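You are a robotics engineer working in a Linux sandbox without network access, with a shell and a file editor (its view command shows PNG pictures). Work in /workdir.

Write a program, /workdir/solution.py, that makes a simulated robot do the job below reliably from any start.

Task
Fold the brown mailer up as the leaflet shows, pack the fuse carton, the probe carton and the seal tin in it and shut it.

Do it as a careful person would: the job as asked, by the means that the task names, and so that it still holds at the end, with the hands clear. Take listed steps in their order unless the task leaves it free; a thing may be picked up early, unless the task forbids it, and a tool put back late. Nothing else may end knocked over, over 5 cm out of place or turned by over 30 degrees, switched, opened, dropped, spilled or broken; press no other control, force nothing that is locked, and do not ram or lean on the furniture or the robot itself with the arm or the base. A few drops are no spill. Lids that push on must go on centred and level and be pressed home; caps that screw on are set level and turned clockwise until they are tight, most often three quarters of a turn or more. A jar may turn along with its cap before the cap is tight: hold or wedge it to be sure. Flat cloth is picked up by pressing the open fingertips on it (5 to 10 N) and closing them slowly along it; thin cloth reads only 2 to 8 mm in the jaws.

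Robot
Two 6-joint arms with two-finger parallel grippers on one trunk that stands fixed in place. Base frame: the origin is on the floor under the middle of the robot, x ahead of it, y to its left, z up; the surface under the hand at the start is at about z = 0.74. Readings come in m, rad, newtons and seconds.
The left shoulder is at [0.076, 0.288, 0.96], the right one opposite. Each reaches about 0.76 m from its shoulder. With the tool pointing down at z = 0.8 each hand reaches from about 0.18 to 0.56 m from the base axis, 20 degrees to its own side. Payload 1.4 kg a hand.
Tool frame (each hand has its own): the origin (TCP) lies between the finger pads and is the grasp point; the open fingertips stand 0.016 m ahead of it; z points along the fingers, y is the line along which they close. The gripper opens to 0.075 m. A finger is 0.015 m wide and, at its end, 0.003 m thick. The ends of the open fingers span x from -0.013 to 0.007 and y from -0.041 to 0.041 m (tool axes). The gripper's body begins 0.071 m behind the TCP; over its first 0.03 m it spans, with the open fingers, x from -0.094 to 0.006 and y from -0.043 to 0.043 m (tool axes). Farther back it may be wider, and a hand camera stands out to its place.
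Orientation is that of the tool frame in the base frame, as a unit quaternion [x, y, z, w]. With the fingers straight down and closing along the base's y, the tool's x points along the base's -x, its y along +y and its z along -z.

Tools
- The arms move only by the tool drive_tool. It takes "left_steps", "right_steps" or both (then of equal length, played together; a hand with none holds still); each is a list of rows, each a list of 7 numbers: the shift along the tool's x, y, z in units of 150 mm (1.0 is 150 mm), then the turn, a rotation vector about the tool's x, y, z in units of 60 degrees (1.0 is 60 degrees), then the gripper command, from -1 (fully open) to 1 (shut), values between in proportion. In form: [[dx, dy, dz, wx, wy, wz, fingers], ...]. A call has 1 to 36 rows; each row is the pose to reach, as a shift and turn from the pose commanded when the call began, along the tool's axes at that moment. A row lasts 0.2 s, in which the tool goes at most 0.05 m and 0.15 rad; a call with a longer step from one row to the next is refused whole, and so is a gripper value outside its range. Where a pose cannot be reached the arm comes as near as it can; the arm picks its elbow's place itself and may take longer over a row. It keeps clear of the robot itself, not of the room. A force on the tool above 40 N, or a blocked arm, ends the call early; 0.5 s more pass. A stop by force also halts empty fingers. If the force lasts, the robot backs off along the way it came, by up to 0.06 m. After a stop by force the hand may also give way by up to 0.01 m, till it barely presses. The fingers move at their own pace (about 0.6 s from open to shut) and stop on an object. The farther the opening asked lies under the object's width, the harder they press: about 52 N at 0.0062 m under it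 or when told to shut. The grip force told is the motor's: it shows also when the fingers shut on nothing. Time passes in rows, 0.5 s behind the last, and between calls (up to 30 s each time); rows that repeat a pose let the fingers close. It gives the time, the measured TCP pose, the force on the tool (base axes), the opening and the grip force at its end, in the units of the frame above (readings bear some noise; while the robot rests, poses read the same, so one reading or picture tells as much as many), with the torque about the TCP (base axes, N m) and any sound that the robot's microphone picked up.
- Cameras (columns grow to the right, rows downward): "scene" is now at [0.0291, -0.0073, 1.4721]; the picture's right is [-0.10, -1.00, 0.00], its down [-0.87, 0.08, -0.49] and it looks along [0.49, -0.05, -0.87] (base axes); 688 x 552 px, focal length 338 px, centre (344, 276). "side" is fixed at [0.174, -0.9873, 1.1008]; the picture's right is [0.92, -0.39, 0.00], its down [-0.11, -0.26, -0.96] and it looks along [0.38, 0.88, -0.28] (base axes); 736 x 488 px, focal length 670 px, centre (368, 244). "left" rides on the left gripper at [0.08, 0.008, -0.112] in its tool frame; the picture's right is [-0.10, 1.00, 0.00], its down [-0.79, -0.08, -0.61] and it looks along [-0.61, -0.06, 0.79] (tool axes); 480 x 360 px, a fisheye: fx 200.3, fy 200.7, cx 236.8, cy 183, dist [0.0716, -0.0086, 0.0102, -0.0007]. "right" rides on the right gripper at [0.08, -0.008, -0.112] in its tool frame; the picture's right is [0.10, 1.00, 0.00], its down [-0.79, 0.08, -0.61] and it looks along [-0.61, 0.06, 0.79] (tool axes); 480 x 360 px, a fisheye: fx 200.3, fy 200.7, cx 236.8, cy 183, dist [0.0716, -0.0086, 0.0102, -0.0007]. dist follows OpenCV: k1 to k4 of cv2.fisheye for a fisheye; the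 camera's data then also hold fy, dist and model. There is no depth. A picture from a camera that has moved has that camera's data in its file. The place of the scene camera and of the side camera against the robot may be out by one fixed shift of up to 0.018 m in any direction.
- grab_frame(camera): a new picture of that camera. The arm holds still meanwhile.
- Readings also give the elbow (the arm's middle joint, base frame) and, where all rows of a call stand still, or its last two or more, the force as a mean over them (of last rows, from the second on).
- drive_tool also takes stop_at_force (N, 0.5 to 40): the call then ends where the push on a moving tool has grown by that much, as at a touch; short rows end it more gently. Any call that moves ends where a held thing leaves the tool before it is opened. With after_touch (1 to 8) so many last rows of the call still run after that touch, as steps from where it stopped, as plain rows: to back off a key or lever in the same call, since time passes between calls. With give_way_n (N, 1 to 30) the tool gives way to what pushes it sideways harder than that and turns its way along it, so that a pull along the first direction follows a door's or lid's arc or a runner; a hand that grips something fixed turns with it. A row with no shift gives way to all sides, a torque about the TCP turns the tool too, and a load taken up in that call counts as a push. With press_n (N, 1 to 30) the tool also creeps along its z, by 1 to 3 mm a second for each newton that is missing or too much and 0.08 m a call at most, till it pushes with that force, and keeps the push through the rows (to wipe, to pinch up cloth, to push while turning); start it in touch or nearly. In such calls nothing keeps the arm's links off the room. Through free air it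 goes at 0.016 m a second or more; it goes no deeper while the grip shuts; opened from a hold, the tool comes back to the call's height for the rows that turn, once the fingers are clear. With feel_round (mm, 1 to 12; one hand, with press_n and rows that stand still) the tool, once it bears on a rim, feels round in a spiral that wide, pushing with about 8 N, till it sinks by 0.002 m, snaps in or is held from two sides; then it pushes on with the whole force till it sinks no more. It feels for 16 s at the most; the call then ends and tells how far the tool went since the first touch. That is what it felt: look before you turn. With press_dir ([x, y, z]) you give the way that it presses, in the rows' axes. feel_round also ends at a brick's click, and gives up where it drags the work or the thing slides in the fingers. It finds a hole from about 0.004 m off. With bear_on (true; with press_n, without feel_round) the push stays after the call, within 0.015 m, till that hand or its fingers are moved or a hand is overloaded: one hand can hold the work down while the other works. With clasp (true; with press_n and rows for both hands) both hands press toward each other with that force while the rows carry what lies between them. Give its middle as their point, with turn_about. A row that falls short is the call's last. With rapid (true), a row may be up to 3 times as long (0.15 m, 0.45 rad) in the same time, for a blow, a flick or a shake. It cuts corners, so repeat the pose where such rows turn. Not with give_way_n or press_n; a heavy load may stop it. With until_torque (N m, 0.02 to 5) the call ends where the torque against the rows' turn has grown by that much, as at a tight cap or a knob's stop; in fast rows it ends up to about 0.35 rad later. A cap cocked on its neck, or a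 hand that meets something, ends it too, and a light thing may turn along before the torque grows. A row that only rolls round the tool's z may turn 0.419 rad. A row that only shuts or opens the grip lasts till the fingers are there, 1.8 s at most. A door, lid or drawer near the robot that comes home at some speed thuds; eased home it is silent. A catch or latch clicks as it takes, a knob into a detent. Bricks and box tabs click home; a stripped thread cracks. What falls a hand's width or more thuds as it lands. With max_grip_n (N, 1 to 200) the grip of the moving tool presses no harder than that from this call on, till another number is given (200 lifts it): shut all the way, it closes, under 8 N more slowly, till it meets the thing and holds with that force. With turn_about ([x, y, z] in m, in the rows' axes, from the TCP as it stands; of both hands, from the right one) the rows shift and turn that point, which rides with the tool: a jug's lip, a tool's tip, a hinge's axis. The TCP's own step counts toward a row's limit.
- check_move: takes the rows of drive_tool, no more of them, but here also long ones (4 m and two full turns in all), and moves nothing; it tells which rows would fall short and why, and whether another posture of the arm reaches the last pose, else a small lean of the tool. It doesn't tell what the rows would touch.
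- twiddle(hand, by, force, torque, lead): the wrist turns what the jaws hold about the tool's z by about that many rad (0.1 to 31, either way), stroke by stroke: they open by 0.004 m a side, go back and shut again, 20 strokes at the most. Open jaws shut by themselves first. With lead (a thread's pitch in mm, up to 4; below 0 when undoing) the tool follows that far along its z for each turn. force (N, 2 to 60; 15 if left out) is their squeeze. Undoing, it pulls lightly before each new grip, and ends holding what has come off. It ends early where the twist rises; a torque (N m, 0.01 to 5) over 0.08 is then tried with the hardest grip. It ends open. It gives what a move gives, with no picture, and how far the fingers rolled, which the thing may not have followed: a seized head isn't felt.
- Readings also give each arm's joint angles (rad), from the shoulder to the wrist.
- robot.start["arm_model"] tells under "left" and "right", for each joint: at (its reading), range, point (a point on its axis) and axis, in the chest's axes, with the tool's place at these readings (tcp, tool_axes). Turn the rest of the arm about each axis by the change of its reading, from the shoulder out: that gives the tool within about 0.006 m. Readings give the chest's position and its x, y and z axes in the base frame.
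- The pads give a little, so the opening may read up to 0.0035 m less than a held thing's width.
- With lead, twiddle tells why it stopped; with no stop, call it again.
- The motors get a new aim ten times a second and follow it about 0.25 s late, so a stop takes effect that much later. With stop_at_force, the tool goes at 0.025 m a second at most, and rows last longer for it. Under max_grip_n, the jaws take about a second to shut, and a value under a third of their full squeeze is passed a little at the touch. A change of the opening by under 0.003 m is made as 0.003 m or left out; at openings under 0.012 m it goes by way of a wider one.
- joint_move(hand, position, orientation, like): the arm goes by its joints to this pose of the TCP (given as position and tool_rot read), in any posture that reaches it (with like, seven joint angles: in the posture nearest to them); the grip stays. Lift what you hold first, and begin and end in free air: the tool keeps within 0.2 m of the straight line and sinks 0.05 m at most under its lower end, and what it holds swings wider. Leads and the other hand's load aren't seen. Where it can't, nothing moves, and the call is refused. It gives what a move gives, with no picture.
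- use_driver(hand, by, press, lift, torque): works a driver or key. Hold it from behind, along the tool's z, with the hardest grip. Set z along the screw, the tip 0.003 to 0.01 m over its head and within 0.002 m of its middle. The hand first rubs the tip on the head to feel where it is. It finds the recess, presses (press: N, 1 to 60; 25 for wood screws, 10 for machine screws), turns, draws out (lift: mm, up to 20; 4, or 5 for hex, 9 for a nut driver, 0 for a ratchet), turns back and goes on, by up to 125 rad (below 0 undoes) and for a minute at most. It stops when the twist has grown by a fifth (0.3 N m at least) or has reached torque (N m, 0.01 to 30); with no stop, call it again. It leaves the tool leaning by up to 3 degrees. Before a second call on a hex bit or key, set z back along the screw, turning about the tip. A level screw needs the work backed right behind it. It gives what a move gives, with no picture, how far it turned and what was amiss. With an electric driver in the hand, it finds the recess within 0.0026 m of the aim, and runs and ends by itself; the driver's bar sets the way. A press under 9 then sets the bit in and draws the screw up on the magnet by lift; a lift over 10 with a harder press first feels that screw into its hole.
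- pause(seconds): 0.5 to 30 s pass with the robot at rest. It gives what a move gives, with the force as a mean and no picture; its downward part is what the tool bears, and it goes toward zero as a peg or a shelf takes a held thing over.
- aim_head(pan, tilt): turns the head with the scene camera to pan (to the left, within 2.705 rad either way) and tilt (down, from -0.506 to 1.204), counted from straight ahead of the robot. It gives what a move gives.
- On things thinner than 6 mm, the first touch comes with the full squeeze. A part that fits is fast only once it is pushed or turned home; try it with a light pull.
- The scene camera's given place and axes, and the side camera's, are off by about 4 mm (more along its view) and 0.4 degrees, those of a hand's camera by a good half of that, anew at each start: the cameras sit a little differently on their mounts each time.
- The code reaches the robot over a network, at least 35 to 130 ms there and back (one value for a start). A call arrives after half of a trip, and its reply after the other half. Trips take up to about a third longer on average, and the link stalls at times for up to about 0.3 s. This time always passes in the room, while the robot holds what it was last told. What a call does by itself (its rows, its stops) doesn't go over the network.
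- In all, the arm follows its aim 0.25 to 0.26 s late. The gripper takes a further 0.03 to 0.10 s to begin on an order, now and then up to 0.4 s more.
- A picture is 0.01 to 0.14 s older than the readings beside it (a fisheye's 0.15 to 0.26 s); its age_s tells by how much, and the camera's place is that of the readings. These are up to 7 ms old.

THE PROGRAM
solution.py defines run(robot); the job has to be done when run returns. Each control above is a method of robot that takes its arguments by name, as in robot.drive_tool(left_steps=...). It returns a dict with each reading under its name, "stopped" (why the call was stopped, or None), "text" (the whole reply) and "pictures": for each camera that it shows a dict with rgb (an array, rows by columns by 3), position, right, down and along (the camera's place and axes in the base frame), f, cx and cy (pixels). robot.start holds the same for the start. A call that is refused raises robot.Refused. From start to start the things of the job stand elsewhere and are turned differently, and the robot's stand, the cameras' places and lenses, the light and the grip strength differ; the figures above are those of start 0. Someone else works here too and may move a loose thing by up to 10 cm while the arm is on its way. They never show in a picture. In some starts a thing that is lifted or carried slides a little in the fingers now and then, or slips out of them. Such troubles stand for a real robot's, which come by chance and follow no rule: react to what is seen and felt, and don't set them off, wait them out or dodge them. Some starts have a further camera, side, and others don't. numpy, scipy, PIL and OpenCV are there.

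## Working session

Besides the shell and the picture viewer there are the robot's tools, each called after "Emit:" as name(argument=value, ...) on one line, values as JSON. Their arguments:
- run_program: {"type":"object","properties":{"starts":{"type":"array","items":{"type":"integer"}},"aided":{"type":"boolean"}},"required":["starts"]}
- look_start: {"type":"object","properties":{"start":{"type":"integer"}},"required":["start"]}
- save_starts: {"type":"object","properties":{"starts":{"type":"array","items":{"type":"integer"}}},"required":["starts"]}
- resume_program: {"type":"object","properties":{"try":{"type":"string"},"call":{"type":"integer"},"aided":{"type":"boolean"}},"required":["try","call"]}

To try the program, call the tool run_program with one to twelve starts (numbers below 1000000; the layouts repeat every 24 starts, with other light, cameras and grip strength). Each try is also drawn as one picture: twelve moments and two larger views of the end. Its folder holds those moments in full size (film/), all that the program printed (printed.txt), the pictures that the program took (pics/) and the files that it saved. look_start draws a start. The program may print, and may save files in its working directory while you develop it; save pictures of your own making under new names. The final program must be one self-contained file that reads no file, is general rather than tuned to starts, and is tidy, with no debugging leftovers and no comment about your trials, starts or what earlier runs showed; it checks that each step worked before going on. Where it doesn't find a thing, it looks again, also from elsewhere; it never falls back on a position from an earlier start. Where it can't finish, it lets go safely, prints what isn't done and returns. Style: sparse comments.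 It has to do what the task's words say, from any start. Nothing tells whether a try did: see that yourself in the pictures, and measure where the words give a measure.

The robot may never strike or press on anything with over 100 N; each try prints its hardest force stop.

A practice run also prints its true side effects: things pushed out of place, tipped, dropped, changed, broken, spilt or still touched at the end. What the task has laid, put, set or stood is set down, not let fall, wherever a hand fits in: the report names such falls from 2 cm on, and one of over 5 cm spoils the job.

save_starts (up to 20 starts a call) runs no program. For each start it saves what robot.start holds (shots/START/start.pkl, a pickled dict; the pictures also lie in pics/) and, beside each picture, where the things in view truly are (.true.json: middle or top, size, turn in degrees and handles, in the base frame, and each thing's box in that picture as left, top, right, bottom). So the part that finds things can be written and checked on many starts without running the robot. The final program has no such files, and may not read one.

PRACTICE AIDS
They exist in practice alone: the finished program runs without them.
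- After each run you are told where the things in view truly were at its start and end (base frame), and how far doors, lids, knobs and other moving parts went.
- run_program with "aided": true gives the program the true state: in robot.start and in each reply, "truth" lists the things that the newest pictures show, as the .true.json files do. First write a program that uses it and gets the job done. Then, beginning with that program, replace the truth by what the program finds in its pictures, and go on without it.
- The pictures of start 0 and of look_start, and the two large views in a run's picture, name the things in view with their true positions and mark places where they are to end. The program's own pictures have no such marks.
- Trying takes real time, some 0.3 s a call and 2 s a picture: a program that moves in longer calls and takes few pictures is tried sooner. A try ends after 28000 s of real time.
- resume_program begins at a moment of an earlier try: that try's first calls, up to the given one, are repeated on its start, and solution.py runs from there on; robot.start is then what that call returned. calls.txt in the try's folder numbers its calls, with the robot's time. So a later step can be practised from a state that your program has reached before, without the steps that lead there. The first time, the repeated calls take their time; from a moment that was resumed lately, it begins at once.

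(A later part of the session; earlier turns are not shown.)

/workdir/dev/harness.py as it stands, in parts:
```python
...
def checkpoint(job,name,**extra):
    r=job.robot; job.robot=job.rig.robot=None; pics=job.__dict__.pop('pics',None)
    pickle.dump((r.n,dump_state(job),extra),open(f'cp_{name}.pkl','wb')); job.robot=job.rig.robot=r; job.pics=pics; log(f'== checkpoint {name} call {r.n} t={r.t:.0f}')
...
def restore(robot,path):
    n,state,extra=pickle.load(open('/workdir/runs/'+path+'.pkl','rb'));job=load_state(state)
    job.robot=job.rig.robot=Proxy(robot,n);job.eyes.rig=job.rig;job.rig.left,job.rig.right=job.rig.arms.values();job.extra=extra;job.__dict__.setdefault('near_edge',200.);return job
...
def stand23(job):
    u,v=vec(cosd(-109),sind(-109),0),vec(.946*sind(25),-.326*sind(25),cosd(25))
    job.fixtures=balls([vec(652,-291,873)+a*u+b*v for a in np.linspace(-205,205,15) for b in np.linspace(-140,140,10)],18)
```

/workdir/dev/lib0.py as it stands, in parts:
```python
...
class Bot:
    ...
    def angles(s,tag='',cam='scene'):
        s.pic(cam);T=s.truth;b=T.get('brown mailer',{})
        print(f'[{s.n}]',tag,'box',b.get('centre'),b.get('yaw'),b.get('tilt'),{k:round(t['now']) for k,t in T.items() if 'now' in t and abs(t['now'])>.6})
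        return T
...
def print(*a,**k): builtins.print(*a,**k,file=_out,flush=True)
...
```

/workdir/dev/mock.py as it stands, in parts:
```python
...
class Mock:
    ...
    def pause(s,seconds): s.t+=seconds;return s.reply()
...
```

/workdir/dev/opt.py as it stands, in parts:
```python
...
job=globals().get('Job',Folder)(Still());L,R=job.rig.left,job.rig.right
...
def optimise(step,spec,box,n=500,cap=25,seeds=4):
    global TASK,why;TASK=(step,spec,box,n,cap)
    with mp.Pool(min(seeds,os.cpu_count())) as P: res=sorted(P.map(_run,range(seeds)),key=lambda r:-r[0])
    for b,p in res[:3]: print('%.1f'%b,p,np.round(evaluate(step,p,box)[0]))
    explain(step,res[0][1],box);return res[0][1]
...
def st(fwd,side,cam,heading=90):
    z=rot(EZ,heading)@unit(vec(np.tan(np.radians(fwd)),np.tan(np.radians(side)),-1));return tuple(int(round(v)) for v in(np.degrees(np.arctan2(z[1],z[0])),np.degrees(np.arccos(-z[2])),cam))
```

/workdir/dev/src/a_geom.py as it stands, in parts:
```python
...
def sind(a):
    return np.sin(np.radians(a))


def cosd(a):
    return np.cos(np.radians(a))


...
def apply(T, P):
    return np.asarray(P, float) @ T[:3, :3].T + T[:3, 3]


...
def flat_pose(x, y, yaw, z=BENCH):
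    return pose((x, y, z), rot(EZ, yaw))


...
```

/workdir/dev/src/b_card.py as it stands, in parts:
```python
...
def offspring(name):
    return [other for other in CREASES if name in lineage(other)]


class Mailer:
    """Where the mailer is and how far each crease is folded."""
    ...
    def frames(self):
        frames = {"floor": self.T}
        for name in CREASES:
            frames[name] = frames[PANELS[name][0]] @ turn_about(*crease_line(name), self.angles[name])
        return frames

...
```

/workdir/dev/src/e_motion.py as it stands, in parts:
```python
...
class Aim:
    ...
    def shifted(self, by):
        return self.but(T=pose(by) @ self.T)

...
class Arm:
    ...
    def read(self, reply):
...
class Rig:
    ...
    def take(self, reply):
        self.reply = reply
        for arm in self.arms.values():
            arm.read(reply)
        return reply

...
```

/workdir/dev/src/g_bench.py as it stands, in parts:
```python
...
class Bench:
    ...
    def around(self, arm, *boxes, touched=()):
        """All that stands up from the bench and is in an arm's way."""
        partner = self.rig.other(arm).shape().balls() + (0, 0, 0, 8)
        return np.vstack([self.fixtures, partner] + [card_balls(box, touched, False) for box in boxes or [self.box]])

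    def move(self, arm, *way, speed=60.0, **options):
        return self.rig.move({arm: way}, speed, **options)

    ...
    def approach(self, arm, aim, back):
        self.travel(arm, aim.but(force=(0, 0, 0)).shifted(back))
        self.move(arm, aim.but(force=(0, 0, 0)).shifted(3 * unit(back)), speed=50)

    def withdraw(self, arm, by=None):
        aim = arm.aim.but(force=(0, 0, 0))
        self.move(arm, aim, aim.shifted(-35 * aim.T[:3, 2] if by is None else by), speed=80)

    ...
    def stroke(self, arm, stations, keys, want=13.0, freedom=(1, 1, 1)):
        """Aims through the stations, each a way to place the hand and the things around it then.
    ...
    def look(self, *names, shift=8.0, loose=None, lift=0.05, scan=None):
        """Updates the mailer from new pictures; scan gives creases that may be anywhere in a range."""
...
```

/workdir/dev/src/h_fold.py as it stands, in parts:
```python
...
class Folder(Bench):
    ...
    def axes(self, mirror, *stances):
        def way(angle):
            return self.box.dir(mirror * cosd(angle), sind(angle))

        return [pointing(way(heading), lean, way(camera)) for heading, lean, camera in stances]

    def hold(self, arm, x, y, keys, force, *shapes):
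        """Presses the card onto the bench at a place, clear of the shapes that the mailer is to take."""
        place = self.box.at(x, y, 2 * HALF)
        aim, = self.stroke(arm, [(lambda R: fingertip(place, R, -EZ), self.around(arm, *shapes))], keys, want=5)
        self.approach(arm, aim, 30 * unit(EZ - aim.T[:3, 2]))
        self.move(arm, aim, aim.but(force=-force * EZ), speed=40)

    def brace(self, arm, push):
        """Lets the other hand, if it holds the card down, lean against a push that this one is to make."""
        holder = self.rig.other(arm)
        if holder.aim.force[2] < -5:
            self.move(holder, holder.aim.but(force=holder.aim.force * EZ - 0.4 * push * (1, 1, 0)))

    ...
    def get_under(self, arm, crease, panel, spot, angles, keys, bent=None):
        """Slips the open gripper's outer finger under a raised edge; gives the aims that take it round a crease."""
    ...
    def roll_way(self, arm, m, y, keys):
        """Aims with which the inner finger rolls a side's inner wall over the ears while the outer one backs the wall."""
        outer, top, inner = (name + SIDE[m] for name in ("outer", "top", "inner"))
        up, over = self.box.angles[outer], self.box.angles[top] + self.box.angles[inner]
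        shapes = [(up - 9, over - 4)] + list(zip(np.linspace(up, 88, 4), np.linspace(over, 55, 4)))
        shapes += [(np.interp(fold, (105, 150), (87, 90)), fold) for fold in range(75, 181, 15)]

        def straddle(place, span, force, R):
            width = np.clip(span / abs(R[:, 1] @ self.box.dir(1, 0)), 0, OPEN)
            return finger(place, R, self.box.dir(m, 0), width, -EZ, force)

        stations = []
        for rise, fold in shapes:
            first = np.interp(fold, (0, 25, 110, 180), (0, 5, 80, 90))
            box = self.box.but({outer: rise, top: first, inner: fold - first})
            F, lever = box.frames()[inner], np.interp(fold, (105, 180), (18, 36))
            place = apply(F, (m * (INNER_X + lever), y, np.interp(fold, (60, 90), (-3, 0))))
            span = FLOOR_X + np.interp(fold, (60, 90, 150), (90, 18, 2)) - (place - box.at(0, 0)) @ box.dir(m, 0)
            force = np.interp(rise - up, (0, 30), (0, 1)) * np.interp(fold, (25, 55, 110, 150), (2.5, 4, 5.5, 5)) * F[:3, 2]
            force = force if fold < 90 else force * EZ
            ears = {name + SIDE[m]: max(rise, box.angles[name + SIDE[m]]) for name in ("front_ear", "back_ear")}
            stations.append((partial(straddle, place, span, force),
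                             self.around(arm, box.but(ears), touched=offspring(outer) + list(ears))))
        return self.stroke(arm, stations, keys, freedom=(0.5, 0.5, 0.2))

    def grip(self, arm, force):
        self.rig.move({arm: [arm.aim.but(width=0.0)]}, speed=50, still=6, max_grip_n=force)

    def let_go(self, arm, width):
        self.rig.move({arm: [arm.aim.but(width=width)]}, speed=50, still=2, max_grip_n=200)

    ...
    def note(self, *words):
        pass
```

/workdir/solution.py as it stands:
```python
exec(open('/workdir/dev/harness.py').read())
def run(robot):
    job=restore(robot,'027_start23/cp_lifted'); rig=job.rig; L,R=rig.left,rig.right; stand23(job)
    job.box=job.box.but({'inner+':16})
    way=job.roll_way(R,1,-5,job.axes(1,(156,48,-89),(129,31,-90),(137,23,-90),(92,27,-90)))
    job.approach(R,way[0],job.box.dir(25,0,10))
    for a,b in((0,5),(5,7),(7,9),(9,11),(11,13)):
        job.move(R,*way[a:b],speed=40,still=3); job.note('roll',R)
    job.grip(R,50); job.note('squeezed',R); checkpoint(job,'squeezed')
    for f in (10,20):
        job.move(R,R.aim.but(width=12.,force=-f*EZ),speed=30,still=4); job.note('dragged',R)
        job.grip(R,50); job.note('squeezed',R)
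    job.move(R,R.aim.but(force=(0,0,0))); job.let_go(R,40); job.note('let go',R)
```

View /workdir/runs/027_start23/film.png

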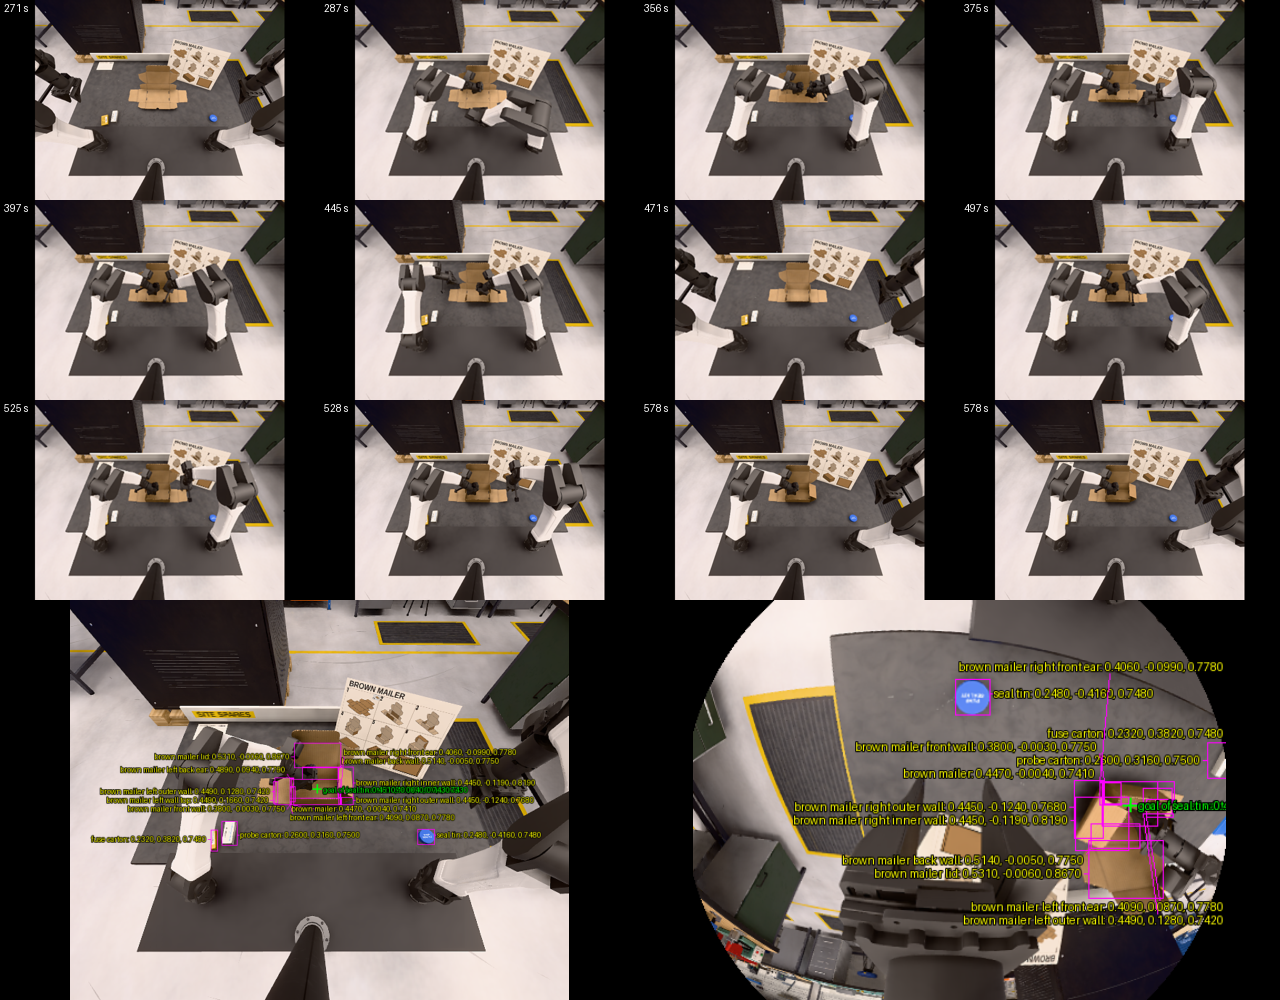

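```bash
cd /workdir
cd dev; cat opt.py o_side.py mock.py env.py; cd ..; git status 2>&1 | head -3
```

```text
# offline stance search: exec this, then optimise(step, dict(name=(start, sigma, weight)), box)
exec(open('/workdir/dev/env.py').read())
import multiprocessing as mp
class Still:
    start=start(23)
    def pause(s,**a): return None
rooms=[];why=False;shots=[]
def _stroke(job,arm,stations,keys,want=13,freedom=None):
    aims=[p(R) for (p,_),R in zip(stations,between(keys,len(stations)))]
    r=[job.room(arm,a,th) for a,(_,th) in zip(aims,stations)];rooms.append(r)
    if why:
        i=int(np.argmin(r));q=arm.chain.ik(aims[i].T);o=job.rig.other(arm)
        if q is not None:
            S=Shape(arm.chain,q,aims[i].width);sl=np.degrees(np.minimum(q-arm.chain.low,arm.chain.high-q))
            print('  ',arm.name,np.round(r).astype(int),'worst: joint',sl.argmin(),'%.0f furn %.0f partner %.0f fixt %.0f'%(3*sl.min(),S.from_furniture(False),S.from_balls(o.shape().balls()+(0,0,0,8)),S.from_balls(job.fixtures)))
            for k in sorted({0,i,len(r)-1}): shots.append((Shape(arm.chain,arm.chain.ik(aims[k].T),aims[k].width),o.shape(),stations[k][1]))
        else: print('  ',arm.name,'no ik',np.round(r))
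    return aims
Bench.stroke=_stroke
def _move(rig,ways,*a,**k):
    for arm,w in ways.items(): arm.aim=list(w)[-1]
    return True
Rig.move=_move; Rig.travel=lambda rig,arm,goal,*a,**k:_move(rig,{arm:[goal]}); Rig.take=lambda rig,r:r
Bench.look=lambda job,*a,**k:job.box; Bench.obstacles=lambda job:None
def _shape(arm):
    q=arm.chain.ik(arm.aim.T); return Shape(arm.chain,arm.read_q if q is None else q,arm.aim.width)
Arm.shape=_shape
job=globals().get('Job',Folder)(Still());L,R=job.rig.left,job.rig.right
job.fixtures=balls([(x,y,z) for x in range(660,800,40) for y in range(-500,-60,40) for z in range(760,1000,40)],20)
def evaluate(step,p,box):
    del rooms[:];job.box=box.but()
    for a in(L,R): job.park(a)
    step(**p);return [min(r) for r in rooms],np.concatenate(rooms)
def _run(seed):
    step,spec,box,n,cap=TASK;rng=np.random.default_rng(seed);names=list(spec)
    x0,sg,wt=(np.concatenate([np.broadcast_to(np.array(spec[k][i],float),np.shape(spec[k][0])).ravel() for k in names]) for i in range(3))
    def unpack(x):
        p,i={},0
        for k in names: m=np.size(spec[k][0]);p[k]=np.round(x[i:i+m]).reshape(np.shape(spec[k][0])).astype(int).tolist();i+=m
        return p
    def f(x):
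        m,al=evaluate(step,unpack(x),box);al=np.minimum(al,cap)
        return .8*al.min()+.2*np.mean(np.minimum(m,cap))+.1*al.mean()-np.sum(wt*((x-x0)/np.maximum(sg,1e-9))**2)
    x=x0+sg*rng.standard_normal(len(x0))*(.7 if seed else 0);b=f(x)
    for s in np.geomspace(.8,.08,n):
        y=x+s*sg*rng.standard_normal(len(x))*(rng.random(len(x))<.4);v=f(y)
        if v>b: x,b=y,v
    return b,unpack(x)
def optimise(step,spec,box,n=500,cap=25,seeds=4):
    global TASK,why;TASK=(step,spec,box,n,cap)
    with mp.Pool(min(seeds,os.cpu_count())) as P: res=sorted(P.map(_run,range(seeds)),key=lambda r:-r[0])
    for b,p in res[:3]: print('%.1f'%b,p,np.round(evaluate(step,p,box)[0]))
    explain(step,res[0][1],box);return res[0][1]
def explain(step,p,box,draw=True):
    global why;why=True;del shots[:];evaluate(step,p,box);why=False
    if draw: show([im for s in shots[-9:] for im in [render(*s)]],3,'opt')
def render(a,b,things,size=520):
    im=np.full((size,size,3),255,'u1');az,el=np.radians([200,35]);view=vec(np.cos(az)*np.cos(el),np.sin(az)*np.cos(el),np.sin(el));V=axes(-view,cross(EZ,view))
    c=vec(400,0,830);pr=lambda P:((P-c)@V[:,:2]*.85+size/2);items=[]
    for S,col in((a,(220,60,60)),(b,(60,60,220))):
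        for piece in S.pieces():
            H=ConvexHull(piece)
            for t,e in zip(H.simplices,H.equations):
                if e[:3]@view>0: items.append((piece[t].mean(0)@view,pr(piece[t]),tuple(int(v*(.45+.55*abs(e[:3]@unit(view+EZ)))) for v in col)))
    for p in things[np.isin(things[:,3],(HALF,-14))]: items.append((p[:3]@view,pr(p[:3]),(200,150,60)))
    cv2.polylines(im,[pr(apply(job.box.T,RIMS['floor'][1])).astype(np.int32)],True,(0,0,0),1)
    for _,uv,col in sorted(items,key=lambda i:i[0]):
        cv2.circle(im,tuple(uv.astype(int)),2,col,-1) if uv.ndim==1 else cv2.fillConvexPoly(im,uv.astype(np.int32),col)
    return im
def st(fwd,side,cam,heading=90):
    z=rot(EZ,heading)@unit(vec(np.tan(np.radians(fwd)),np.tan(np.radians(side)),-1));return tuple(int(round(v)) for v in(np.degrees(np.arctan2(z[1],z[0])),np.degrees(np.arccos(-z[2])),cam))
exec(open('/workdir/dev/opt.py').read())
ears={k+t:78 for k in('front_ear','back_ear') for t in '+-'}
box=Mailer(flat_pose(440,0,-90),dict(back=74,lid=1,tuck=18,front=76)|ears)
def roll(at,hold,keys,y):
    job.hold(L,*at,job.axes(1,hold),12,job.box,job.box.but({'outer+':90,'top+':45,'inner+':45}),job.box.but({'outer-':90,'top-':90,'inner-':90}))
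    job.box=job.box.but({'outer+':42,'top+':30})
    job.roll_way(R,1,y,job.axes(1,*[st(*k,heading=180) for k in keys]))
p=optimise(roll,dict(at=((-10,0),(15,6),(.5,1)),hold=((20,25,200),(40,15,50),.1),y=(-5,6,1),keys=(((35,-20,-90),(22,-20,-90),(18,-20,-90),(0,-20,-90)),((8,10,1),(5,10,1),(4,10,1),(1,10,1)),.3)),box,600,cap=20,seeds=2);print([st(*k,heading=180) for k in p['keys']])
def under(keys,y):
    job.hold(L,*p['at'],job.axes(1,p['hold']),12)
    job.box=job.box.but({'top+':17})
    job.pry(R,'inner+',(EDGE_X,0),{'top+':46},10,job.axes(1,(180,5,-90),(180,-10,-90))) if why else 0
    job.get_under(R,'outer+','inner+',(222,y),np.linspace(0,90,10),job.axes(1,*[st(*k,heading=180) for k in keys]),{'top+':40})
Arm.spot=lambda arm,p=None:arm.aim.spot()
q=optimise(under,dict(y=(0,5,1),keys=(((50,-10,-90),(45,-20,-90),(35,-20,-90)),((4,10,3),(10,10,10),(10,10,10)),.3)),box,200,cap=20,seeds=2);print([st(*k,heading=180) for k in q['keys']])
# dry run of solution.py against a kinematic stand-in: python3 mock.py START
import sys,os
os.makedirs('/tmp/mock',exist_ok=True);os.chdir('/tmp/mock');os.environ.setdefault('DOG','120')
exec(compile(open('/workdir/solution.py').read(),'solution.py','exec'))
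class Mock:
    class Refused(Exception): pass
    def __init__(s,n):
        s.start=start(n);s.start['truth']=list(truth(n).values());s.ch={h:Chain(s.start['arm_model'][h],s.start['chest position']) for h in HANDS}
        s.T={h:s.ch[h].tool.copy() for h in HANDS};s.w={h:75 for h in HANDS};s.t=0
        s.mount={h:inv(s.T[h])@Picture(h,s.start['pictures'][h],cast=1).T for h in HANDS}
    def reply(s):
        r={'stopped':None,'text':'time_s: 0','time_s':s.t}
        for h in HANDS:
            q=s.ch[h].ik(s.T[h]);r|={h+'_position':list(s.T[h][:3,3]/1000),h+'_tool_rot':list(Rotation.from_matrix(s.T[h][:3,:3]).as_quat()),h+'_joint angles':list(np.insert(q,2,0)),h+'_width':s.w[h]/1000,h+'_gripper_force':0,h+'_force':[0,0,0],h+'_torque':[0,0,0]}
        return r
    def drive_tool(s,**a):
        for h in HANDS:
            rows=a.get(h+'_steps')
            if not rows: continue
            assert len(rows)<=36;T0=s.T[h]
            for r in rows:
                T=T0@pose(np.array(r[:3])*150,expm(np.array(r[3:6])*np.pi/3));d,t=gap(T,s.T[h]);assert d<=50 and t<=8.6,(d,t);s.T[h]=T;s.w[h]=(1-r[6])*37.5
            n=len(rows)
        s.t+=.2*n+.6;return s.reply()
    def pause(s,seconds): s.t+=seconds;return s.reply()
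    def aim_head(s,**a): return s.reply()
    def check_move(s,**a): return {'text':'every row is in reach'}
    def grab_frame(s,camera):
        d=dict(s.start['pictures'][camera])
        if camera in HANDS:
            T=s.T[camera]@s.mount[camera];d|=dict(position=T[:3,3]/1000,right=T[:3,0],down=T[:3,1],along=T[:3,2])
        import gc
        jobs=[o for o in gc.get_objects() if isinstance(o,Bench) and getattr(o,'box',None) is not None]
        if jobs:
            pic=Picture(camera,d,cast=1);pic.given=pic.T.copy();jobs[0].eyes.place(pic);m=draw_mailer(pic,jobs[0].box.frames())
            d['rgb']=np.where(m[...,None]>0,np.array([190,150,105],'u1'),np.array([70,70,70],'u1'))
        return {'pictures':{camera:d},'truth':s.start['truth']}
_restore=restore
def restore(robot,path):
    job=_restore(robot,path)
    for h,a in job.rig.arms.items(): robot.T[h]=a.commanded.copy();robot.w[h]=a.aim.width
    return job
t=time.time();run(Mock(int(sys.argv[1])));print(open('out.txt').read()[-3000:],'cpu',time.time()-t)
import sys,glob,pickle,json,os,time
for _f in sorted(glob.glob('/workdir/dev/src/*.py')): exec(compile(open(_f).read(),_f,'exec'))
np.set_printoptions(precision=1,suppress=True,linewidth=200)
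def start(s): return pickle.load(open(f'/workdir/shots/{s}/start.pkl','rb'))
def truth(s):
    T={}
    for f in glob.glob(f'/workdir/shots/{s}/pics/*.true.json'):
        for t in json.load(open(f))['things']: T[t['name']]=t
    return T
SHORT={'front wall':'front','back wall':'back','lid':'lid','tuck flap':'tuck'}
for _s,_t in(('right','+'),('left','-')):
    for _a,_b in(('front ear','front_ear'),('back ear','back_ear'),('lid wing','wing'),('outer wall','outer'),('wall top','top'),('inner wall','inner')): SHORT[_s+' '+_a]=_b+_t
def true_box(things):
    if isinstance(things,list): things={t['name']:t for t in things}
    b=things['brown mailer'];parts={SHORT[n[13:]]:t for n,t in things.items() if n[13:] in SHORT}
    M=Mailer(np.eye(4),{k:t['now'] for k,t in parts.items()});F=M.frames()
    A=[vec(0,0,1.5)];B=[np.array(b['centre'])*1000]
    for k,t in parts.items():
        if all(a in parts for a in lineage(k)[:-1]) or not any(abs(t['now'])>1 for t in parts.values()):
            pt=crease_line(k)[0].copy()
            if 'ear' in k: pt[1]=96.2*(1 if 'back' in k else -1)
            if 'wing' in k: pt[1]=187.9
            A.append(apply(F[k],pt));B.append(np.array(t['pivot'])*1000)
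    A=np.array(A)[:,:2];B=np.array(B)[:,:2];a,c=A-A.mean(0),B-B.mean(0)
    yaw=np.degrees(np.arctan2(np.sum(a[:,0]*c[:,1]-a[:,1]*c[:,0]),np.sum(a*c))) if len(A)>3 else b['yaw']
    t=B.mean(0)-rot(EZ,yaw)[:2,:2]@A.mean(0);M.T=flat_pose(*t,yaw);M.known=set(parts);M.tilt=b['tilt'];return M
def overlay(pic,box,k=2,full=False):
    im=cv2.resize((255*(pic.rgb/255)**.75).astype('u1'),None,fx=k,fy=k,interpolation=cv2.INTER_CUBIC)
    cs,_=cv2.findContours(cv2.resize(pic.hidden,None,fx=k,fy=k,interpolation=0),cv2.RETR_LIST,cv2.CHAIN_APPROX_SIMPLE);cv2.drawContours(im,cs,-1,(0,160,255),1)
    if box is None: return im
    if full:
        for n,F in box.frames().items(): cv2.polylines(im,[np.round((pic.project(apply(F,RIMS[n][1]))+.5)*k-.5).astype(np.int32)],True,(255,255,0),1)
    P,pa,uv,n,w=outline_points(pic,box.frames())
    if len(P):
        d=find_edges(pic,uv,n,2)
        for p,e in zip(uv,d): cv2.circle(im,tuple(np.round((p+.5)*k-.5).astype(int)),1,(0,255,0) if abs(e)<1.5 else (255,0,0),-1)
    return im
def show(ims,cols=3,name='m'):
    h=max(i.shape[0] for i in ims);w=max(i.shape[1] for i in ims);W=np.zeros((h*((len(ims)+cols-1)//cols),w*cols,3),'u1')
    for i,im in enumerate(ims): W[i//cols*h:i//cols*h+im.shape[0],i%cols*w:i%cols*w+im.shape[1]]=im
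    cv2.imwrite(f'/workdir/pics/{name}.png',W[...,::-1])
def read_pose(r,h): return pose(np.array(r[h+'_position'])*1000,Rotation.from_quat(r[h+'_tool_rot']).as_matrix())
bash: line 258: git: command not found
```

```bash
cd /workdir/dev; python3 - <<'E'
s=open('src/h_fold.py').read()
s=s.replace("np.interp(fold, (105, 180), (18, 36))","np.interp(fold, (105, 180), (50, 40))")
s=s.replace("(2.5, 4, 5.5, 5)","(1.5, 2, 3, 3)")
s=s.replace('''    def grip(self, arm, force):''','''    def press_top(self, arm, m, y, keys, force):
        """Presses on the top of a rolled side, which drives its tabs into their slots."""
        place = self.box.at(m * 93, y, 76)
        things = self.around(arm, touched=offspring("outer" + SIDE[m]) + [end + "_ear" + SIDE[m] for end in ("front", "back")])
        aim, = self.stroke(arm, [(partial(aim_at, place, width=0.0), things)], keys, 5, (0.5, 0.5, 0.5))
        self.approach(arm, aim.shifted(5 * EZ), -30 * aim.T[:3, 2])
        for share in (0.3, 0.6, 0.8, 1):
            self.move(arm, aim.but(force=-share * force * EZ), speed=30, still=3)
            self.note("pressed", arm)

    def grip(self, arm, force):''')
open('src/h_fold.py','w').write(s)
E
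cat > o_press.py <<'E'
exec(open('/workdir/dev/opt.py').read())
ears={k+t:88 for k in('front_ear','back_ear') for t in '+-'}
box=Mailer(flat_pose(440,0,-90),dict(back=84,lid=1,tuck=18,front=84)|ears)
def roll(keys,y,y2,press):
    job.box=job.box.but({'outer+':45,'inner+':16})
    way=job.roll_way(R,1,y,job.axes(1,*[st(*k,heading=180) for k in keys]));R.aim=way[-1].but(width=10.)
    job.box=job.box.but({'outer+':90,'top+':60,'inner+':120})
    job.press_top(L,1,y2,job.axes(1,st(*press,heading=0)),25)
K=((35,-20,-90),(22,-20,-90),(18,-20,-90),(0,-25,-90));S=((8,10,1),(5,10,1),(4,10,1),(1,12,1))
for y,y2,pr in((-20,40,(30,0,180)),(-20,40,(30,0,0)),(20,-45,(30,20,180)),(-20,40,(45,10,-90)),(20,-45,(30,30,-90))):
    p=optimise(roll,dict(y=(y,10,.3),y2=(y2,6,1),press=(pr,(12,15,15),.4),keys=(K,S,.2)),box,400,cap=15,seeds=2)
E
time OMP_NUM_THREADS=1 timeout 500 python3 o_press.py
```

```text
-5.0 {'y': -29, 'y2': 39, 'press': [20, 6, 175], 'keys': [[30, -26, -90], [20, -26, -90], [18, -21, -89], [0, -48, -90]]} [-4. -4.]
-5.8 {'y': -29, 'y2': 39, 'press': [21, 5, 168], 'keys': [[42, -10, -89], [19, -28, -89], [16, -20, -89], [1, -47, -92]]} [-3. -4.]
   right [12 10 17 20 21 19 17 17 17 18 10  2 -4] worst: joint 2 121 furn 37 partner 366 fixt 255
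   left [-4] worst: joint 3 81 furn 139 partner -4 fixt 111
-9.0 {'y': -28, 'y2': 39, 'press': [18, 21, -10], 'keys': [[34, -24, -90], [21, -19, -90], [16, -19, -90], [-1, -57, -91]]} [-7. -6.]
-27.0 {'y': -24, 'y2': 41, 'press': [27, -8, -8], 'keys': [[35, -20, -89], [23, -25, -89], [16, -26, -90], [0, -22, -90]]} [ 11. -31.]
   right [12 11 17 20 20 18 17 16 16 18  8 -3 -7] worst: joint 2 103 furn 12 partner 355 fixt 275
   left [-6] worst: joint 5 4 furn 114 partner -6 fixt 143
-3.5 {'y': 14, 'y2': -44, 'press': [74, 36, 180], 'keys': [[26, -13, -90], [23, -38, -90], [15, -33, -91], [0, -32, -91]]} [11.  2.]
-16.9 {'y': -2, 'y2': -42, 'press': [77, 2, 205], 'keys': [[41, -24, -91], [22, -29, -90], [15, -32, -91], [0, -27, -90]]} [ 11. -10.]
   right [13 11 17 18 15 16 16 16 14 14 13 13 13] worst: joint 3 186 furn 146 partner 497 fixt 108
   left [2] worst: joint 3 80 furn 14 partner 3 fixt 267
-14.3 {'y': -19, 'y2': 46, 'press': [45, -8, -106], 'keys': [[36, -21, -91], [23, -17, -90], [20, -21, -90], [0, -29, -89]]} [ 11. -16.]
-15.3 {'y': -21, 'y2': 52, 'press': [41, -4, -88], 'keys': [[36, -19, -90], [23, -18, -90], [18, -26, -90], [0, -26, -90]]} [ 11. -15.]
   right [11 12 17 18 16 18 17 17 17 18 17 17 16] worst: joint 4 162 furn 123 partner 510 fixt 129
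   left [-16] worst: joint 2 70 furn 107 partner 2 fixt 56
-6.3 {'y': 18, 'y2': -47, 'press': [54, 56, -79], 'keys': [[23, -17, -90], [22, -34, -90], [19, -39, -91], [1, -30, -92]]} [ 4. -2.]
-12.2 {'y': 22, 'y2': -48, 'press': [38, 37, -61], 'keys': [[36, -32, -90], [27, -44, -91], [19, -36, -90], [-2, -38, -90]]} [ 11. -11.]
   right [12 12 16 20  5 10 15 18 18 17 13  9  4] worst: joint 2 203 furn 84 partner 412 fixt 143
   left [-2] worst: joint 3 105 furn 51 partner -2 fixt 285
real	1m39.696s
user	3m14.041s
sys	0m0.185s
```

```bash
cd /workdir/dev; python3 - <<'E'
s=open('src/h_fold.py').read()
a=s.index('    def press_top');b=s.index('    def grip(self')
s=s[:a]+'''    def break_top(self, arm, m, y, lean, end=(35, 85)):
        """Clamps a side's inner wall and top in the jaws and bends them, so that the crease below them gives."""
        outer, top, inner = (name + SIDE[m] for name in ("outer", "top", "inner"))
        start = (self.box.angles[outer], self.box.angles[top] + self.box.angles[inner] - 3)
        hand = axes(vec(-m * cosd(lean), sind(lean), 0), -EY)
        stations, keys = [], []
        for t in np.linspace(0, 1, 7):
            rise, fold = np.array(start) + t * (vec(*end) - start)
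            box = self.box.but({outer: rise, top: fold, inner: 0})
            F, force = box.frames()[top], -3.5 * min(1, 3 * t) * box.frames()[outer][:3, 2]
            place = partial(aim_at, apply(F, (m * TOP_X, y, HALF)), width=0.0, point=(-2.5 + np.sign(lean) * -6, 0, 16), force=force)
            stations.append((place, self.around(arm, box, touched=offspring(outer))))
            keys.append(F[:3, :3] @ hand)
        way = self.stroke(arm, stations, keys[::6], 8, (0.2, 1, 0.1))
        self.approach(arm, way[0].but(width=34.0), -90 * way[0].T[:3, 2])
        self.move(arm, way[0].but(width=34.0))
        self.grip(arm, 50)
        self.note("clamped", arm)
        self.move(arm, *way[1:], speed=40, still=8)
        self.note("bent", arm)
        self.move(arm, way[-2], way[-3].but(force=(0, 0, 0)), speed=40)
        self.let_go(arm, 34.0)
        self.withdraw(arm, -90 * arm.aim.T[:3, 2])
        self.box = self.box.but({outer: end[0] + 8, top: 0.55 * end[1], inner: 8})

'''+s[b:]
s=s.replace('''np.interp(fold, (0, 25, 110, 180), (0, 5, 80, 90))''','''np.interp(fold, (0, 60, 110, 180), (0, 50, 75, 90))''')
s=s.replace('''        shapes = [(up - 9, over - 4)] + list(zip(np.linspace(up, 88, 4), np.linspace(over, 55, 4)))
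        shapes += [(np.interp(fold, (105, 150), (87, 90)), fold) for fold in range(75, 181, 15)]''','''        shapes = [(up - 9, over - 4)] + list(zip(np.linspace(up, 86, 5), np.linspace(over, 88, 5)))
        shapes += [(np.interp(fold, (105, 150), (87, 90)), fold) for fold in range(105, 181, 15)]''')
s=s.replace("np.interp(fold, (60, 90, 150), (90, 18, 2))","np.interp(fold, (90, 120, 150), (60, 14, 2))")
s=s.replace('''            force = np.interp(rise - up, (0, 30), (0, 1)) * np.interp(fold, (25, 55, 110, 150), (1.5, 2, 3, 3)) * F[:3, 2]
            force = force if fold < 90 else force * EZ
''','''            force = np.interp(rise - up, (0, 30), (0, 1)) * (-2 * EZ * (fold > 80) - 1.5 * box.dir(m, 0) * (fold < 115))
''')
s=s.replace("np.interp(fold, (60, 90), (-3, 0))","0")
open('src/h_fold.py','w').write(s)
E
cat > o_press.py <<'E'
exec(open('/workdir/dev/opt.py').read())
ears={k+t:88 for k in('front_ear','back_ear') for t in '+-'}
box=Mailer(flat_pose(440,0,-90),dict(back=82,lid=1,tuck=18,front=82)|ears)
def roll(keys,y,lean,y2):
    job.hold(L,-20,0,job.axes(1,(2,40,181)),15)
    job.box=job.box.but({'outer+':45,'inner+':16})
    job.break_top(R,1,y2,lean)
    way=job.roll_way(R,1,y,job.axes(1,*[st(*k,heading=180) for k in keys]))
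K=((40,-20,-90),(30,-25,-90),(16,-20,-90),(0,-25,-90));S=((8,10,1),(5,10,1),(4,10,1),(1,12,1))
p=optimise(roll,dict(y=(-5,6,1),y2=(0,8,1),lean=(10,10,1),keys=(K,S,.2)),box,400,cap=15,seeds=2);print([st(*k,heading=180) for k in p['keys']])
E
time OMP_NUM_THREADS=1 timeout 500 python3 o_press.py
```

```text
-4.4 {'y': -5, 'y2': -3, 'lean': 20, 'keys': [[41, -18, -90], [29, -26, -90], [15, -23, -90], [0, -26, -90]]} [-7. 12. 16.]
-4.5 {'y': -6, 'y2': -3, 'lean': 20, 'keys': [[41, -20, -90], [30, -24, -90], [16, -23, -90], [0, -26, -90]]} [-7. 12. 16.]
   left [-7] worst: joint 4 163 furn 32 partner 420 fixt 183
   right [14 14 14 14 12 13 13] worst: joint 3 182 furn 104 partner 76 fixt 138
   right [16 17 18 18 18 17 17 17 16 16 17 16] worst: joint 2 203 furn 95 partner 35 fixt 153
[(160, 43, -90), (139, 36, -90), (122, 27, -90), (90, 26, -90)]
real	0m30.191s
user	0m58.683s
sys	0m0.098s
```

```bash
cd /workdir; cat > solution.py <<'E'
exec(open('/workdir/dev/harness.py').read())
def run(robot):
    job=restore(robot,'027_start23/cp_lifted'); rig=job.rig; L,R=rig.left,rig.right; stand23(job)
    job.box=job.box.but({'inner+':16})
    job.break_top(R,1,-3,18)
    job.look('scene','right',loose={'outer+':10,'top+':10,'inner+':4}); checkpoint(job,'broken')
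    way=job.roll_way(R,1,-5,job.axes(1,(160, 43, -90), (139, 36, -90), (122, 27, -90), (90, 26, -90)))
    job.approach(R,way[0],job.box.dir(25,0,10))
    for a,b in((0,4),(4,6),(6,8),(8,10),(10,11),(11,12)):
        job.move(R,*way[a:b],speed=40,still=3); job.note('roll',R)
    job.grip(R,50); job.note('squeezed',R); checkpoint(job,'squeezed')
    job.grip(R,18)
    job.move(R,R.aim.but(force=-25*EZ),speed=30,still=4); job.note('dragged',R)
    job.move(R,R.aim.but(force=(0,0,0))); job.let_go(R,40); job.note('let go',R)
E
cd dev; DOG=200 timeout 220 python3 mock.py 23 | grep -v "\]     l at" | cut -c1-150 | tail -30
```

```text
[230] clamped r at [145.6  -0.3  48.4] off [-0.9  2.7 -1.2] push [ 0.8 -0.7  1.3] felt [0. 0. 0.] w 0.0
[231] clamped box [431, 51, 741] 2.0 0 
[232] bent r at [164.3 -11.1  30.9] off [10.2 -8.1 -9.6] push [ 0.2  0.2 -0.7] felt [0. 0. 0.] w 0.0
[233] bent box [431, 51, 741] 2.0 0 
[238] fit  m=1.00 n=279 [442.8  -1.2 740. ] -89.7 | true [431, 51, 741] 2.0 outer+=43~1(nan) top+=54~2(nan) inner+=-0~2(nan)
== checkpoint broken call 238 t=18
[241] roll r at [ 85.   -6.3 108.5] off [-4.8 -1.3  3.5] push [ 0.7 -0.5  0.7] felt [0. 0. 0.] w 75.0
[242] roll box [431, 51, 741] 2.0 0 
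[243] roll r at [ 45.1 -11.5  70.9] off [-2.5 -6.5 -8.5] push [ 0.7 -0.3  1.2] felt [0. 0. 0.] w 75.0
[244] roll box [431, 51, 741] 2.0 0 
[245] roll r at [ 56.7 -12.7  38.1] off [  5.6  -7.7 -11.9] push [ 0.3 -0.1  1.3] felt [0. 0. 0.] w 63.9
[246] roll box [431, 51, 741] 2.0 0 
[247] roll r at [ 73.3 -12.8  22.6] off [  5.   -7.8 -10.3] push [-0.  -0.   0.9] felt [0. 0. 0.] w 32.4
[248] roll box [431, 51, 741] 2.0 0 
[249] roll r at [ 83.7 -12.6  20.1] off [ 4.4 -7.6 -9.6] push [-0.2  0.1  0.4] felt [0. 0. 0.] w 21.2
[250] roll box [431, 51, 741] 2.0 0 
[251] roll r at [ 93.9 -12.4  20.4] off [ 3.8 -7.4 -9.1] push [-0.2  0.2 -0. ] felt [0. 0. 0.] w 10.3
[252] roll box [431, 51, 741] 2.0 0 
[253] squeezed r at [ 93.9 -12.4  20.4] off [ 3.8 -7.4 -9.1] push [-0.2  0.2 -0. ] felt [0. 0. 0.] w 0.0
[254] squeezed box [431, 51, 741] 2.0 0 
== checkpoint squeezed call 254 t=35
[256] dragged r at [ 141.3 -101.5  -44.5] off [ 51.2 -96.5 -74. ] push [-0.3  0.1 -0.1] felt [0. 0. 0.] w 0.0
[257] dragged box [431, 51, 741] 2.0 0 
[259] let go r at [90.1 -5.2 27.7] off [ 0.  -0.2 -1.8] push [-0.2  0.2 -0. ] felt [0. 0. 0.] w 40.0
[260] let go box [431, 51, 741] 2.0 0 
 cpu 4.261111259460449
```

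Emit:
resume_program(try="027_start23", call=226, aided=true)

```text
start 23: the program ran to its end; ended at 598 s after 34 calls; force stops 0; side effects: spares box is still touched; spares box right inner is still touched; spares box flap is still touched; picture: runs/029_start23/film.png
truly, at the start (base frame, m): brown mailer middle [0.431, 0.051, 0.741], turned 2.0 degrees; fuse carton middle [0.232, 0.382, 0.748], turned 14.0 degrees; brown mailer inside top [0.431, 0.055, 0.743], turned 2.0 degrees; probe carton middle [0.26, 0.316, 0.75], turned -177.0 degrees; seal tin middle [0.248, -0.416, 0.748], turned -86.0 degrees; brown mailer left front ear middle [0.311, -0.047, 0.741], turned to -0.0 degrees (shut 90.0, open 0.0); brown mailer left lid wing middle [0.313, 0.237, 0.741], turned to 0.0 degrees (shut 90.0, open 0.0); brown mailer left back ear middle [0.305, 0.141, 0.741], turned to 0.0 degrees (shut 90.0, open 0.0); brown mailer left wall top middle [0.261, 0.046, 0.741], turned to 0.0 degrees (shut 90.0, open 0.0); brown mailer left inner wall middle [0.224, 0.045, 0.741], turned to 0.0 degrees (shut 90.0, open 0.0); brown mailer left outer wall middle [0.298, 0.047, 0.741], turned to 0.0 degrees (shut 90.0, open 0.0); brown mailer lid middle [0.425, 0.24, 0.741], turned to -0.0 degrees (shut 90.0, open 0.0); brown mailer front wall middle [0.433, -0.045, 0.741], turned to 0.0 degrees (shut 90.0, open 0.0); brown mailer back wall middle [0.428, 0.146, 0.741], turned to -0.0 degrees (shut 90.0, open 0.0); brown mailer tuck flap middle [0.423, 0.33, 0.741], turned to -0.0 degrees (shut 90.0, open 0.0); brown mailer right lid wing middle [0.538, 0.244, 0.741], turned to 0.0 degrees (shut 90.0, open 0.0)
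truly, at the end (base frame, m): brown mailer middle [0.446, -0.004, 0.741], turned -91.0 degrees; fuse carton middle [0.232, 0.382, 0.748], turned 14.0 degrees; brown mailer inside top [0.45, -0.004, 0.743], turned -91.0 degrees; probe carton middle [0.26, 0.316, 0.75], turned -177.0 degrees; seal tin middle [0.248, -0.416, 0.748], turned -86.0 degrees; brown mailer right outer wall middle [0.444, -0.103, 0.776], turned to 89.0 degrees (shut 90.0, open 0.0); brown mailer right inner wall middle [0.444, -0.086, 0.782], turned to 103.2 degrees (shut 90.0, open 0.0); brown mailer right wall top middle [0.444, -0.101, 0.812], turned to 56.4 degrees (shut 90.0, open 0.0); brown mailer right front ear middle [0.405, -0.099, 0.778], turned to 89.4 degrees (shut 90.0, open 0.0); brown mailer right back ear middle [0.482, -0.1, 0.778], turned to 89.4 degrees (shut 90.0, open 0.0); brown mailer back wall middle [0.512, -0.006, 0.775], turned to 82.2 degrees (shut 90.0, open 0.0); brown mailer front wall middle [0.38, -0.003, 0.775], turned to 82.3 degrees (shut 90.0, open 0.0); brown mailer left front ear middle [0.409, 0.088, 0.778], turned to 98.0 degrees (shut 90.0, open 0.0); brown mailer left back ear middle [0.487, 0.093, 0.778], turned to 82.6 degrees (shut 90.0, open 0.0); brown mailer left outer wall middle [0.449, 0.128, 0.742], turned to 0.0 degrees (shut 90.0, open 0.0); brown mailer right lid wing middle [0.525, -0.119, 0.868], turned to 0.0 degrees (shut 90.0, open 0.0)
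truly, parts that move: brown mailer left front ear turns from 90 (shut) to 0 (open) degrees: -0 at the start, -0 to 98 on the way, 98 at the end; brown mailer left lid wing turns from 90 (shut) to 0 (open) degrees: 0 at the start, 0 to 0 on the way, 0 at the end; brown mailer left back ear turns from 90 (shut) to 0 (open) degrees: 0 at the start, 0 to 82.6 on the way, 82.6 at the end; brown mailer left wall top turns from 90 (shut) to 0 (open) degrees: 0 at the start, 0 to 0 on the way, -0 at the end; brown mailer left inner wall turns from 90 (shut) to 0 (open) degrees: 0 at the start, 0 to 0 on the way, 0 at the end; brown mailer left outer wall turns from 90 (shut) to 0 (open) degrees: 0 at the start, 0 to 0 on the way, 0 at the end; brown mailer lid turns from 90 (shut) to 0 (open) degrees: -0 at the start, -0 to -0 on the way, -0 at the end; brown mailer front wall turns from 90 (shut) to 0 (open) degrees: 0 at the start, 0 to 82.3 on the way, 82.3 at the end
```

```bash
cd /workdir; cat runs/029_start23/out.txt | grep -v "\]     l at"
```

```text
[230] clamped r at [146.8  -0.7  52.1] off [0.3 2.3 2.5] push [-0.6  0.5 -0.8] felt [-1.1  2.2 -2.1] w 2.4
[231] clamped box [446, -4, 741] -91.0 0 top+=7 inner+=6 outer+=45 front_ear+=91 front=82 front_ear-=98 back=76 back_ear+=83 back_ear-=83
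[232] bent r at [153.4   0.9  44.8] off [-0.7  3.9  4.3] push [ 1.6 -0.5 -1.3] felt [-0.1 -0.1 -5.1] w 2.4
[233] bent box [446, -4, 741] -91.0 0 top+=79 inner+=8 outer+=33 front_ear+=91 front=82 back_ear+=83 front_ear-=98 back=76 back_ear-=83
[238] fit  m=0.93 n=272 [442.5  -2.  740. ] -89.7 | true [446, -4, 741] -91.0 outer+=37~1(36) top+=43~3(41) inner+=11~3(13)
== checkpoint broken call 238 t=568
[241] roll r at [ 91.4  -4.9 108.8] off [-3.7  0.1  3.7] push [-0.8  0.2 -1. ] felt [-0.5 -0.4 -0.2] w 73.6
[242] roll box [446, -4, 741] -91.0 0 inner+=19 top+=51 front=82 front_ear-=98 back=76 outer+=61 back_ear-=83 front_ear+=91 back_ear+=83
[243] roll r at [44.3 -6.1 79.1] off [-3.4 -1.1 -0.4] push [ 0.  -0.5 -0.4] felt [-1.3  1.7 -1.2] w 73.6
[244] roll box [446, -4, 741] -91.0 0 top+=67 inner+=25 outer+=82 front_ear+=91 back_ear+=88 front=82 front_ear-=98 back=75 back_ear-=83
[245] roll r at [41.6 -4.2 60.4] off [-9.6  0.8 10.4] push [-0.   1.5 -5.4] felt [-0.   2.2 -4.6] w 63.8
[246] roll box [446, -4, 741] -91.0 0 inner+=58 top+=48 outer+=89 front_ear+=91 back_ear+=99 front=82 front_ear-=98 back=76 back_ear-=83
[247] roll r at [65.3 -3.7 39.9] off [-3.   1.3  7. ] push [-0.7  1.5 -6.1] felt [-2.2  3.  -4.9] w 34.2
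[248] roll box [446, -4, 741] -91.0 0 inner+=105 top+=37 outer+=89 front_ear+=91 back_ear+=89 front=82 back=76 front_ear-=98 back_ear-=83
[249] roll r at [74.9 -3.2 36.7] off [-4.4  1.8  7. ] push [-0.2  1.3 -5. ] felt [-0.9  1.8 -4.4] w 25.4
[250] roll box [446, -4, 741] -91.0 0 inner+=114 outer+=90 top+=38 front_ear+=90 back_ear+=89 front=82 back=77 front_ear-=98 back_ear-=83
[251] roll r at [83.4 -3.1 34.8] off [-6.7  1.9  5.3] push [ 0.7  0.6 -3.4] felt [-0.2  0.8 -3.2] w 19.2
[252] roll box [446, -4, 741] -91.0 0 inner+=117 outer+=90 top+=45 front_ear+=90 back_ear+=90 front=82 back=78 front_ear-=98 back_ear-=83
[253] squeezed r at [88.9 -2.9 34. ] off [-1.2  2.1  4.5] push [-0.4  0.7 -4.1] felt [-0.2  1.2 -3.3] w 8.6
[254] squeezed box [447, -4, 741] -91.0 0 inner+=124 outer+=90 top+=54 front_ear+=90 back_ear+=90 back=79 front=82 front_ear-=98 back_ear-=83
== checkpoint squeezed call 254 t=587
[256] dragged r at [89.9 -4.8 15. ] off [ -0.2   0.2 -14.5] push [  1.2  -2.9 -18.3] felt [  1.9  -2.1 -18.8] w 9.0
[257] dragged box [447, -4, 741] -91.0 0 outer+=90 inner+=119 front_ear+=90 top+=60 back_ear+=90 back=82 front=82 front_ear-=98 back_ear-=83
[259] let go r at [89.1 -4.6 25.7] off [-1.   0.4 -3.8] push [ 0.7 -1.4  2.4] felt [ 1.  -0.9  2.1] w 40.0
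[260] let go box [446, -4, 741] -91.0 0 outer+=89 inner+=103 top+=56 front_ear+=89 back_ear+=89 back=82 front=82 front_ear-=98 back_ear-=83
```

```bash
cd /workdir
cat > solution.py <<'E'
exec(open('/workdir/dev/harness.py').read())
def run(robot):
    job=restore(robot,'023_start23/cp_turned'); rig=job.rig; L,R=rig.left,rig.right; stand23(job)
    job.hold(L,21,25,job.axes(1,(10,47,180)),14,job.box.but({'front':138}))
    angles=np.linspace(0,138,14)
    job.box=job.box.but({'front':16})
    angles=np.linspace(10,138,14)
    way=job.get_under(R,'front','front',(59,-116),angles,job.axes(1,(100,45,0),(134,50,-7),(164,57,-14)))
    job.brace(R,way[-4].force)
    job.move(R,*way,speed=60); job.note('creased',R)
    for f in (6,12,20,28):
        job.move(R,way[-1].shifted(vec(0,0,-f/5)).but(force=way[-1].force-f*EZ),speed=60,still=4); job.note('pressed %d'%f,R)
    rig.take(job.robot.pause(seconds=8.)); job.note('dwelt',R)
    back=[aim.but(force=aim.force*max(a-88,0)/50) for aim,a in zip(way,angles) if a>66]
    job.move(R,*back[::-1],speed=60); job.note('back',R)
E
cd dev; DOG=200 timeout 220 python3 mock.py 23 | grep -v "\]     l at" | cut -c1-150 | tail -30; grep -n "front" ../runs/026_start23/out.txt | head -8
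```

```text
   stroke right room 12 bend 8 [(100, 45, 0), (134, 50, -7), (164, 57, -14)]
[123] under r at [  56.8 -115.5    2.9] off [-2.2  1.7 -1.1] push [ 0.4 -1.4  1.6] felt [0. 0. 0.] w 36.0
[124] under box [431, 51, 741] 2.0 0 
[126] creased r at [74.9 -2.4 27.9] off [ 15.9  19.6 -11.2] push [-0.6  0.6 -0.8] felt [0. 0. 0.] w 36.0
[127] creased box [431, 51, 741] 2.0 0 
[128] pressed 6 r at [ 89.3 -22.7  -0.8] off [ 30.3  -0.7 -38.6] push [-0.4  0.3 -0.9] felt [0. 0. 0.] w 36.0
[129] pressed 6 box [431, 51, 741] 2.0 0 
[130] pressed 12 r at [104.7 -45.7 -26.8] off [ 45.7 -23.7 -63.5] push [-0.1 -0.  -0.8] felt [0. 0. 0.] w 36.0
[131] pressed 12 box [431, 51, 741] 2.0 0 
[132] pressed 20 r at [127.2 -81.3 -57.1] off [ 68.2 -59.3 -92.2] push [ 0.  -0.1 -0.7] felt [0. 0. 0.] w 36.0
[133] pressed 20 box [431, 51, 741] 2.0 0 
[134] pressed 28 r at [ 150.9 -119.9  -81. ] off [  91.9  -97.9 -114.5] push [ 0.2 -0.2 -0.5] felt [0. 0. 0.] w 36.0
[135] pressed 28 box [431, 51, 741] 2.0 0 
[136] dwelt r at [ 150.9 -119.9  -81. ] off [  91.9  -97.9 -114.5] push [ 0.2 -0.2 -0.5] felt [0. 0. 0.] w 36.0
[137] dwelt box [431, 51, 741] 2.0 0 
[138] back r at [ 61.3 -84.5  48.4] off [ 2.3 -2.2 -3.5] push [-0.5  0.8 -1.3] felt [0. 0. 0.] w 36.0
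[139] back box [431, 51, 741] 2.0 0 
 cpu 2.046783208847046
4:[124] under box [443, -5, 741] -91.0 0 back=79 front=17 back_ear+=-1 lid=1 back_ear-=-1
7:[127] creased box [444, -5, 741] -91.0 0 back=78 front=134 back_ear+=-1 lid=1 back_ear-=-1
8:[133] fit  m=0.95 n=302 [439.8  -3.2 740. ] -89.8 | true [444, -6, 741] -91.0 front=64~1(136) back=79~0(78)
9:== checkpoint front call 133 t=360
12:[141] creased box [446, -4, 741] -91.0 0 front_ear+=161 back=78 front=68 back_ear-=-1 front_ear-=-1 back_ear+=-1 lid=1
13:[146] fit  m=0.96 n=312 [441.9  -0.6 740. ] -90.0 | true [446, -4, 741] -91.0 front_ear+=79~4(95) front=68~1(68) back=78~0(78)
17:[150] creased box [446, -4, 741] -91.0 0 back_ear+=143 back=74 front=68 front_ear+=95 back_ear-=-1 front_ear-=-1 lid=1
18:[155] fit  m=0.95 n=326 [441.7  -1.6 740. ] -90.1 | true [446, -4, 741] -91.0 back_ear+=77~4(83) front=64~0(68) back=73~0(73)
```

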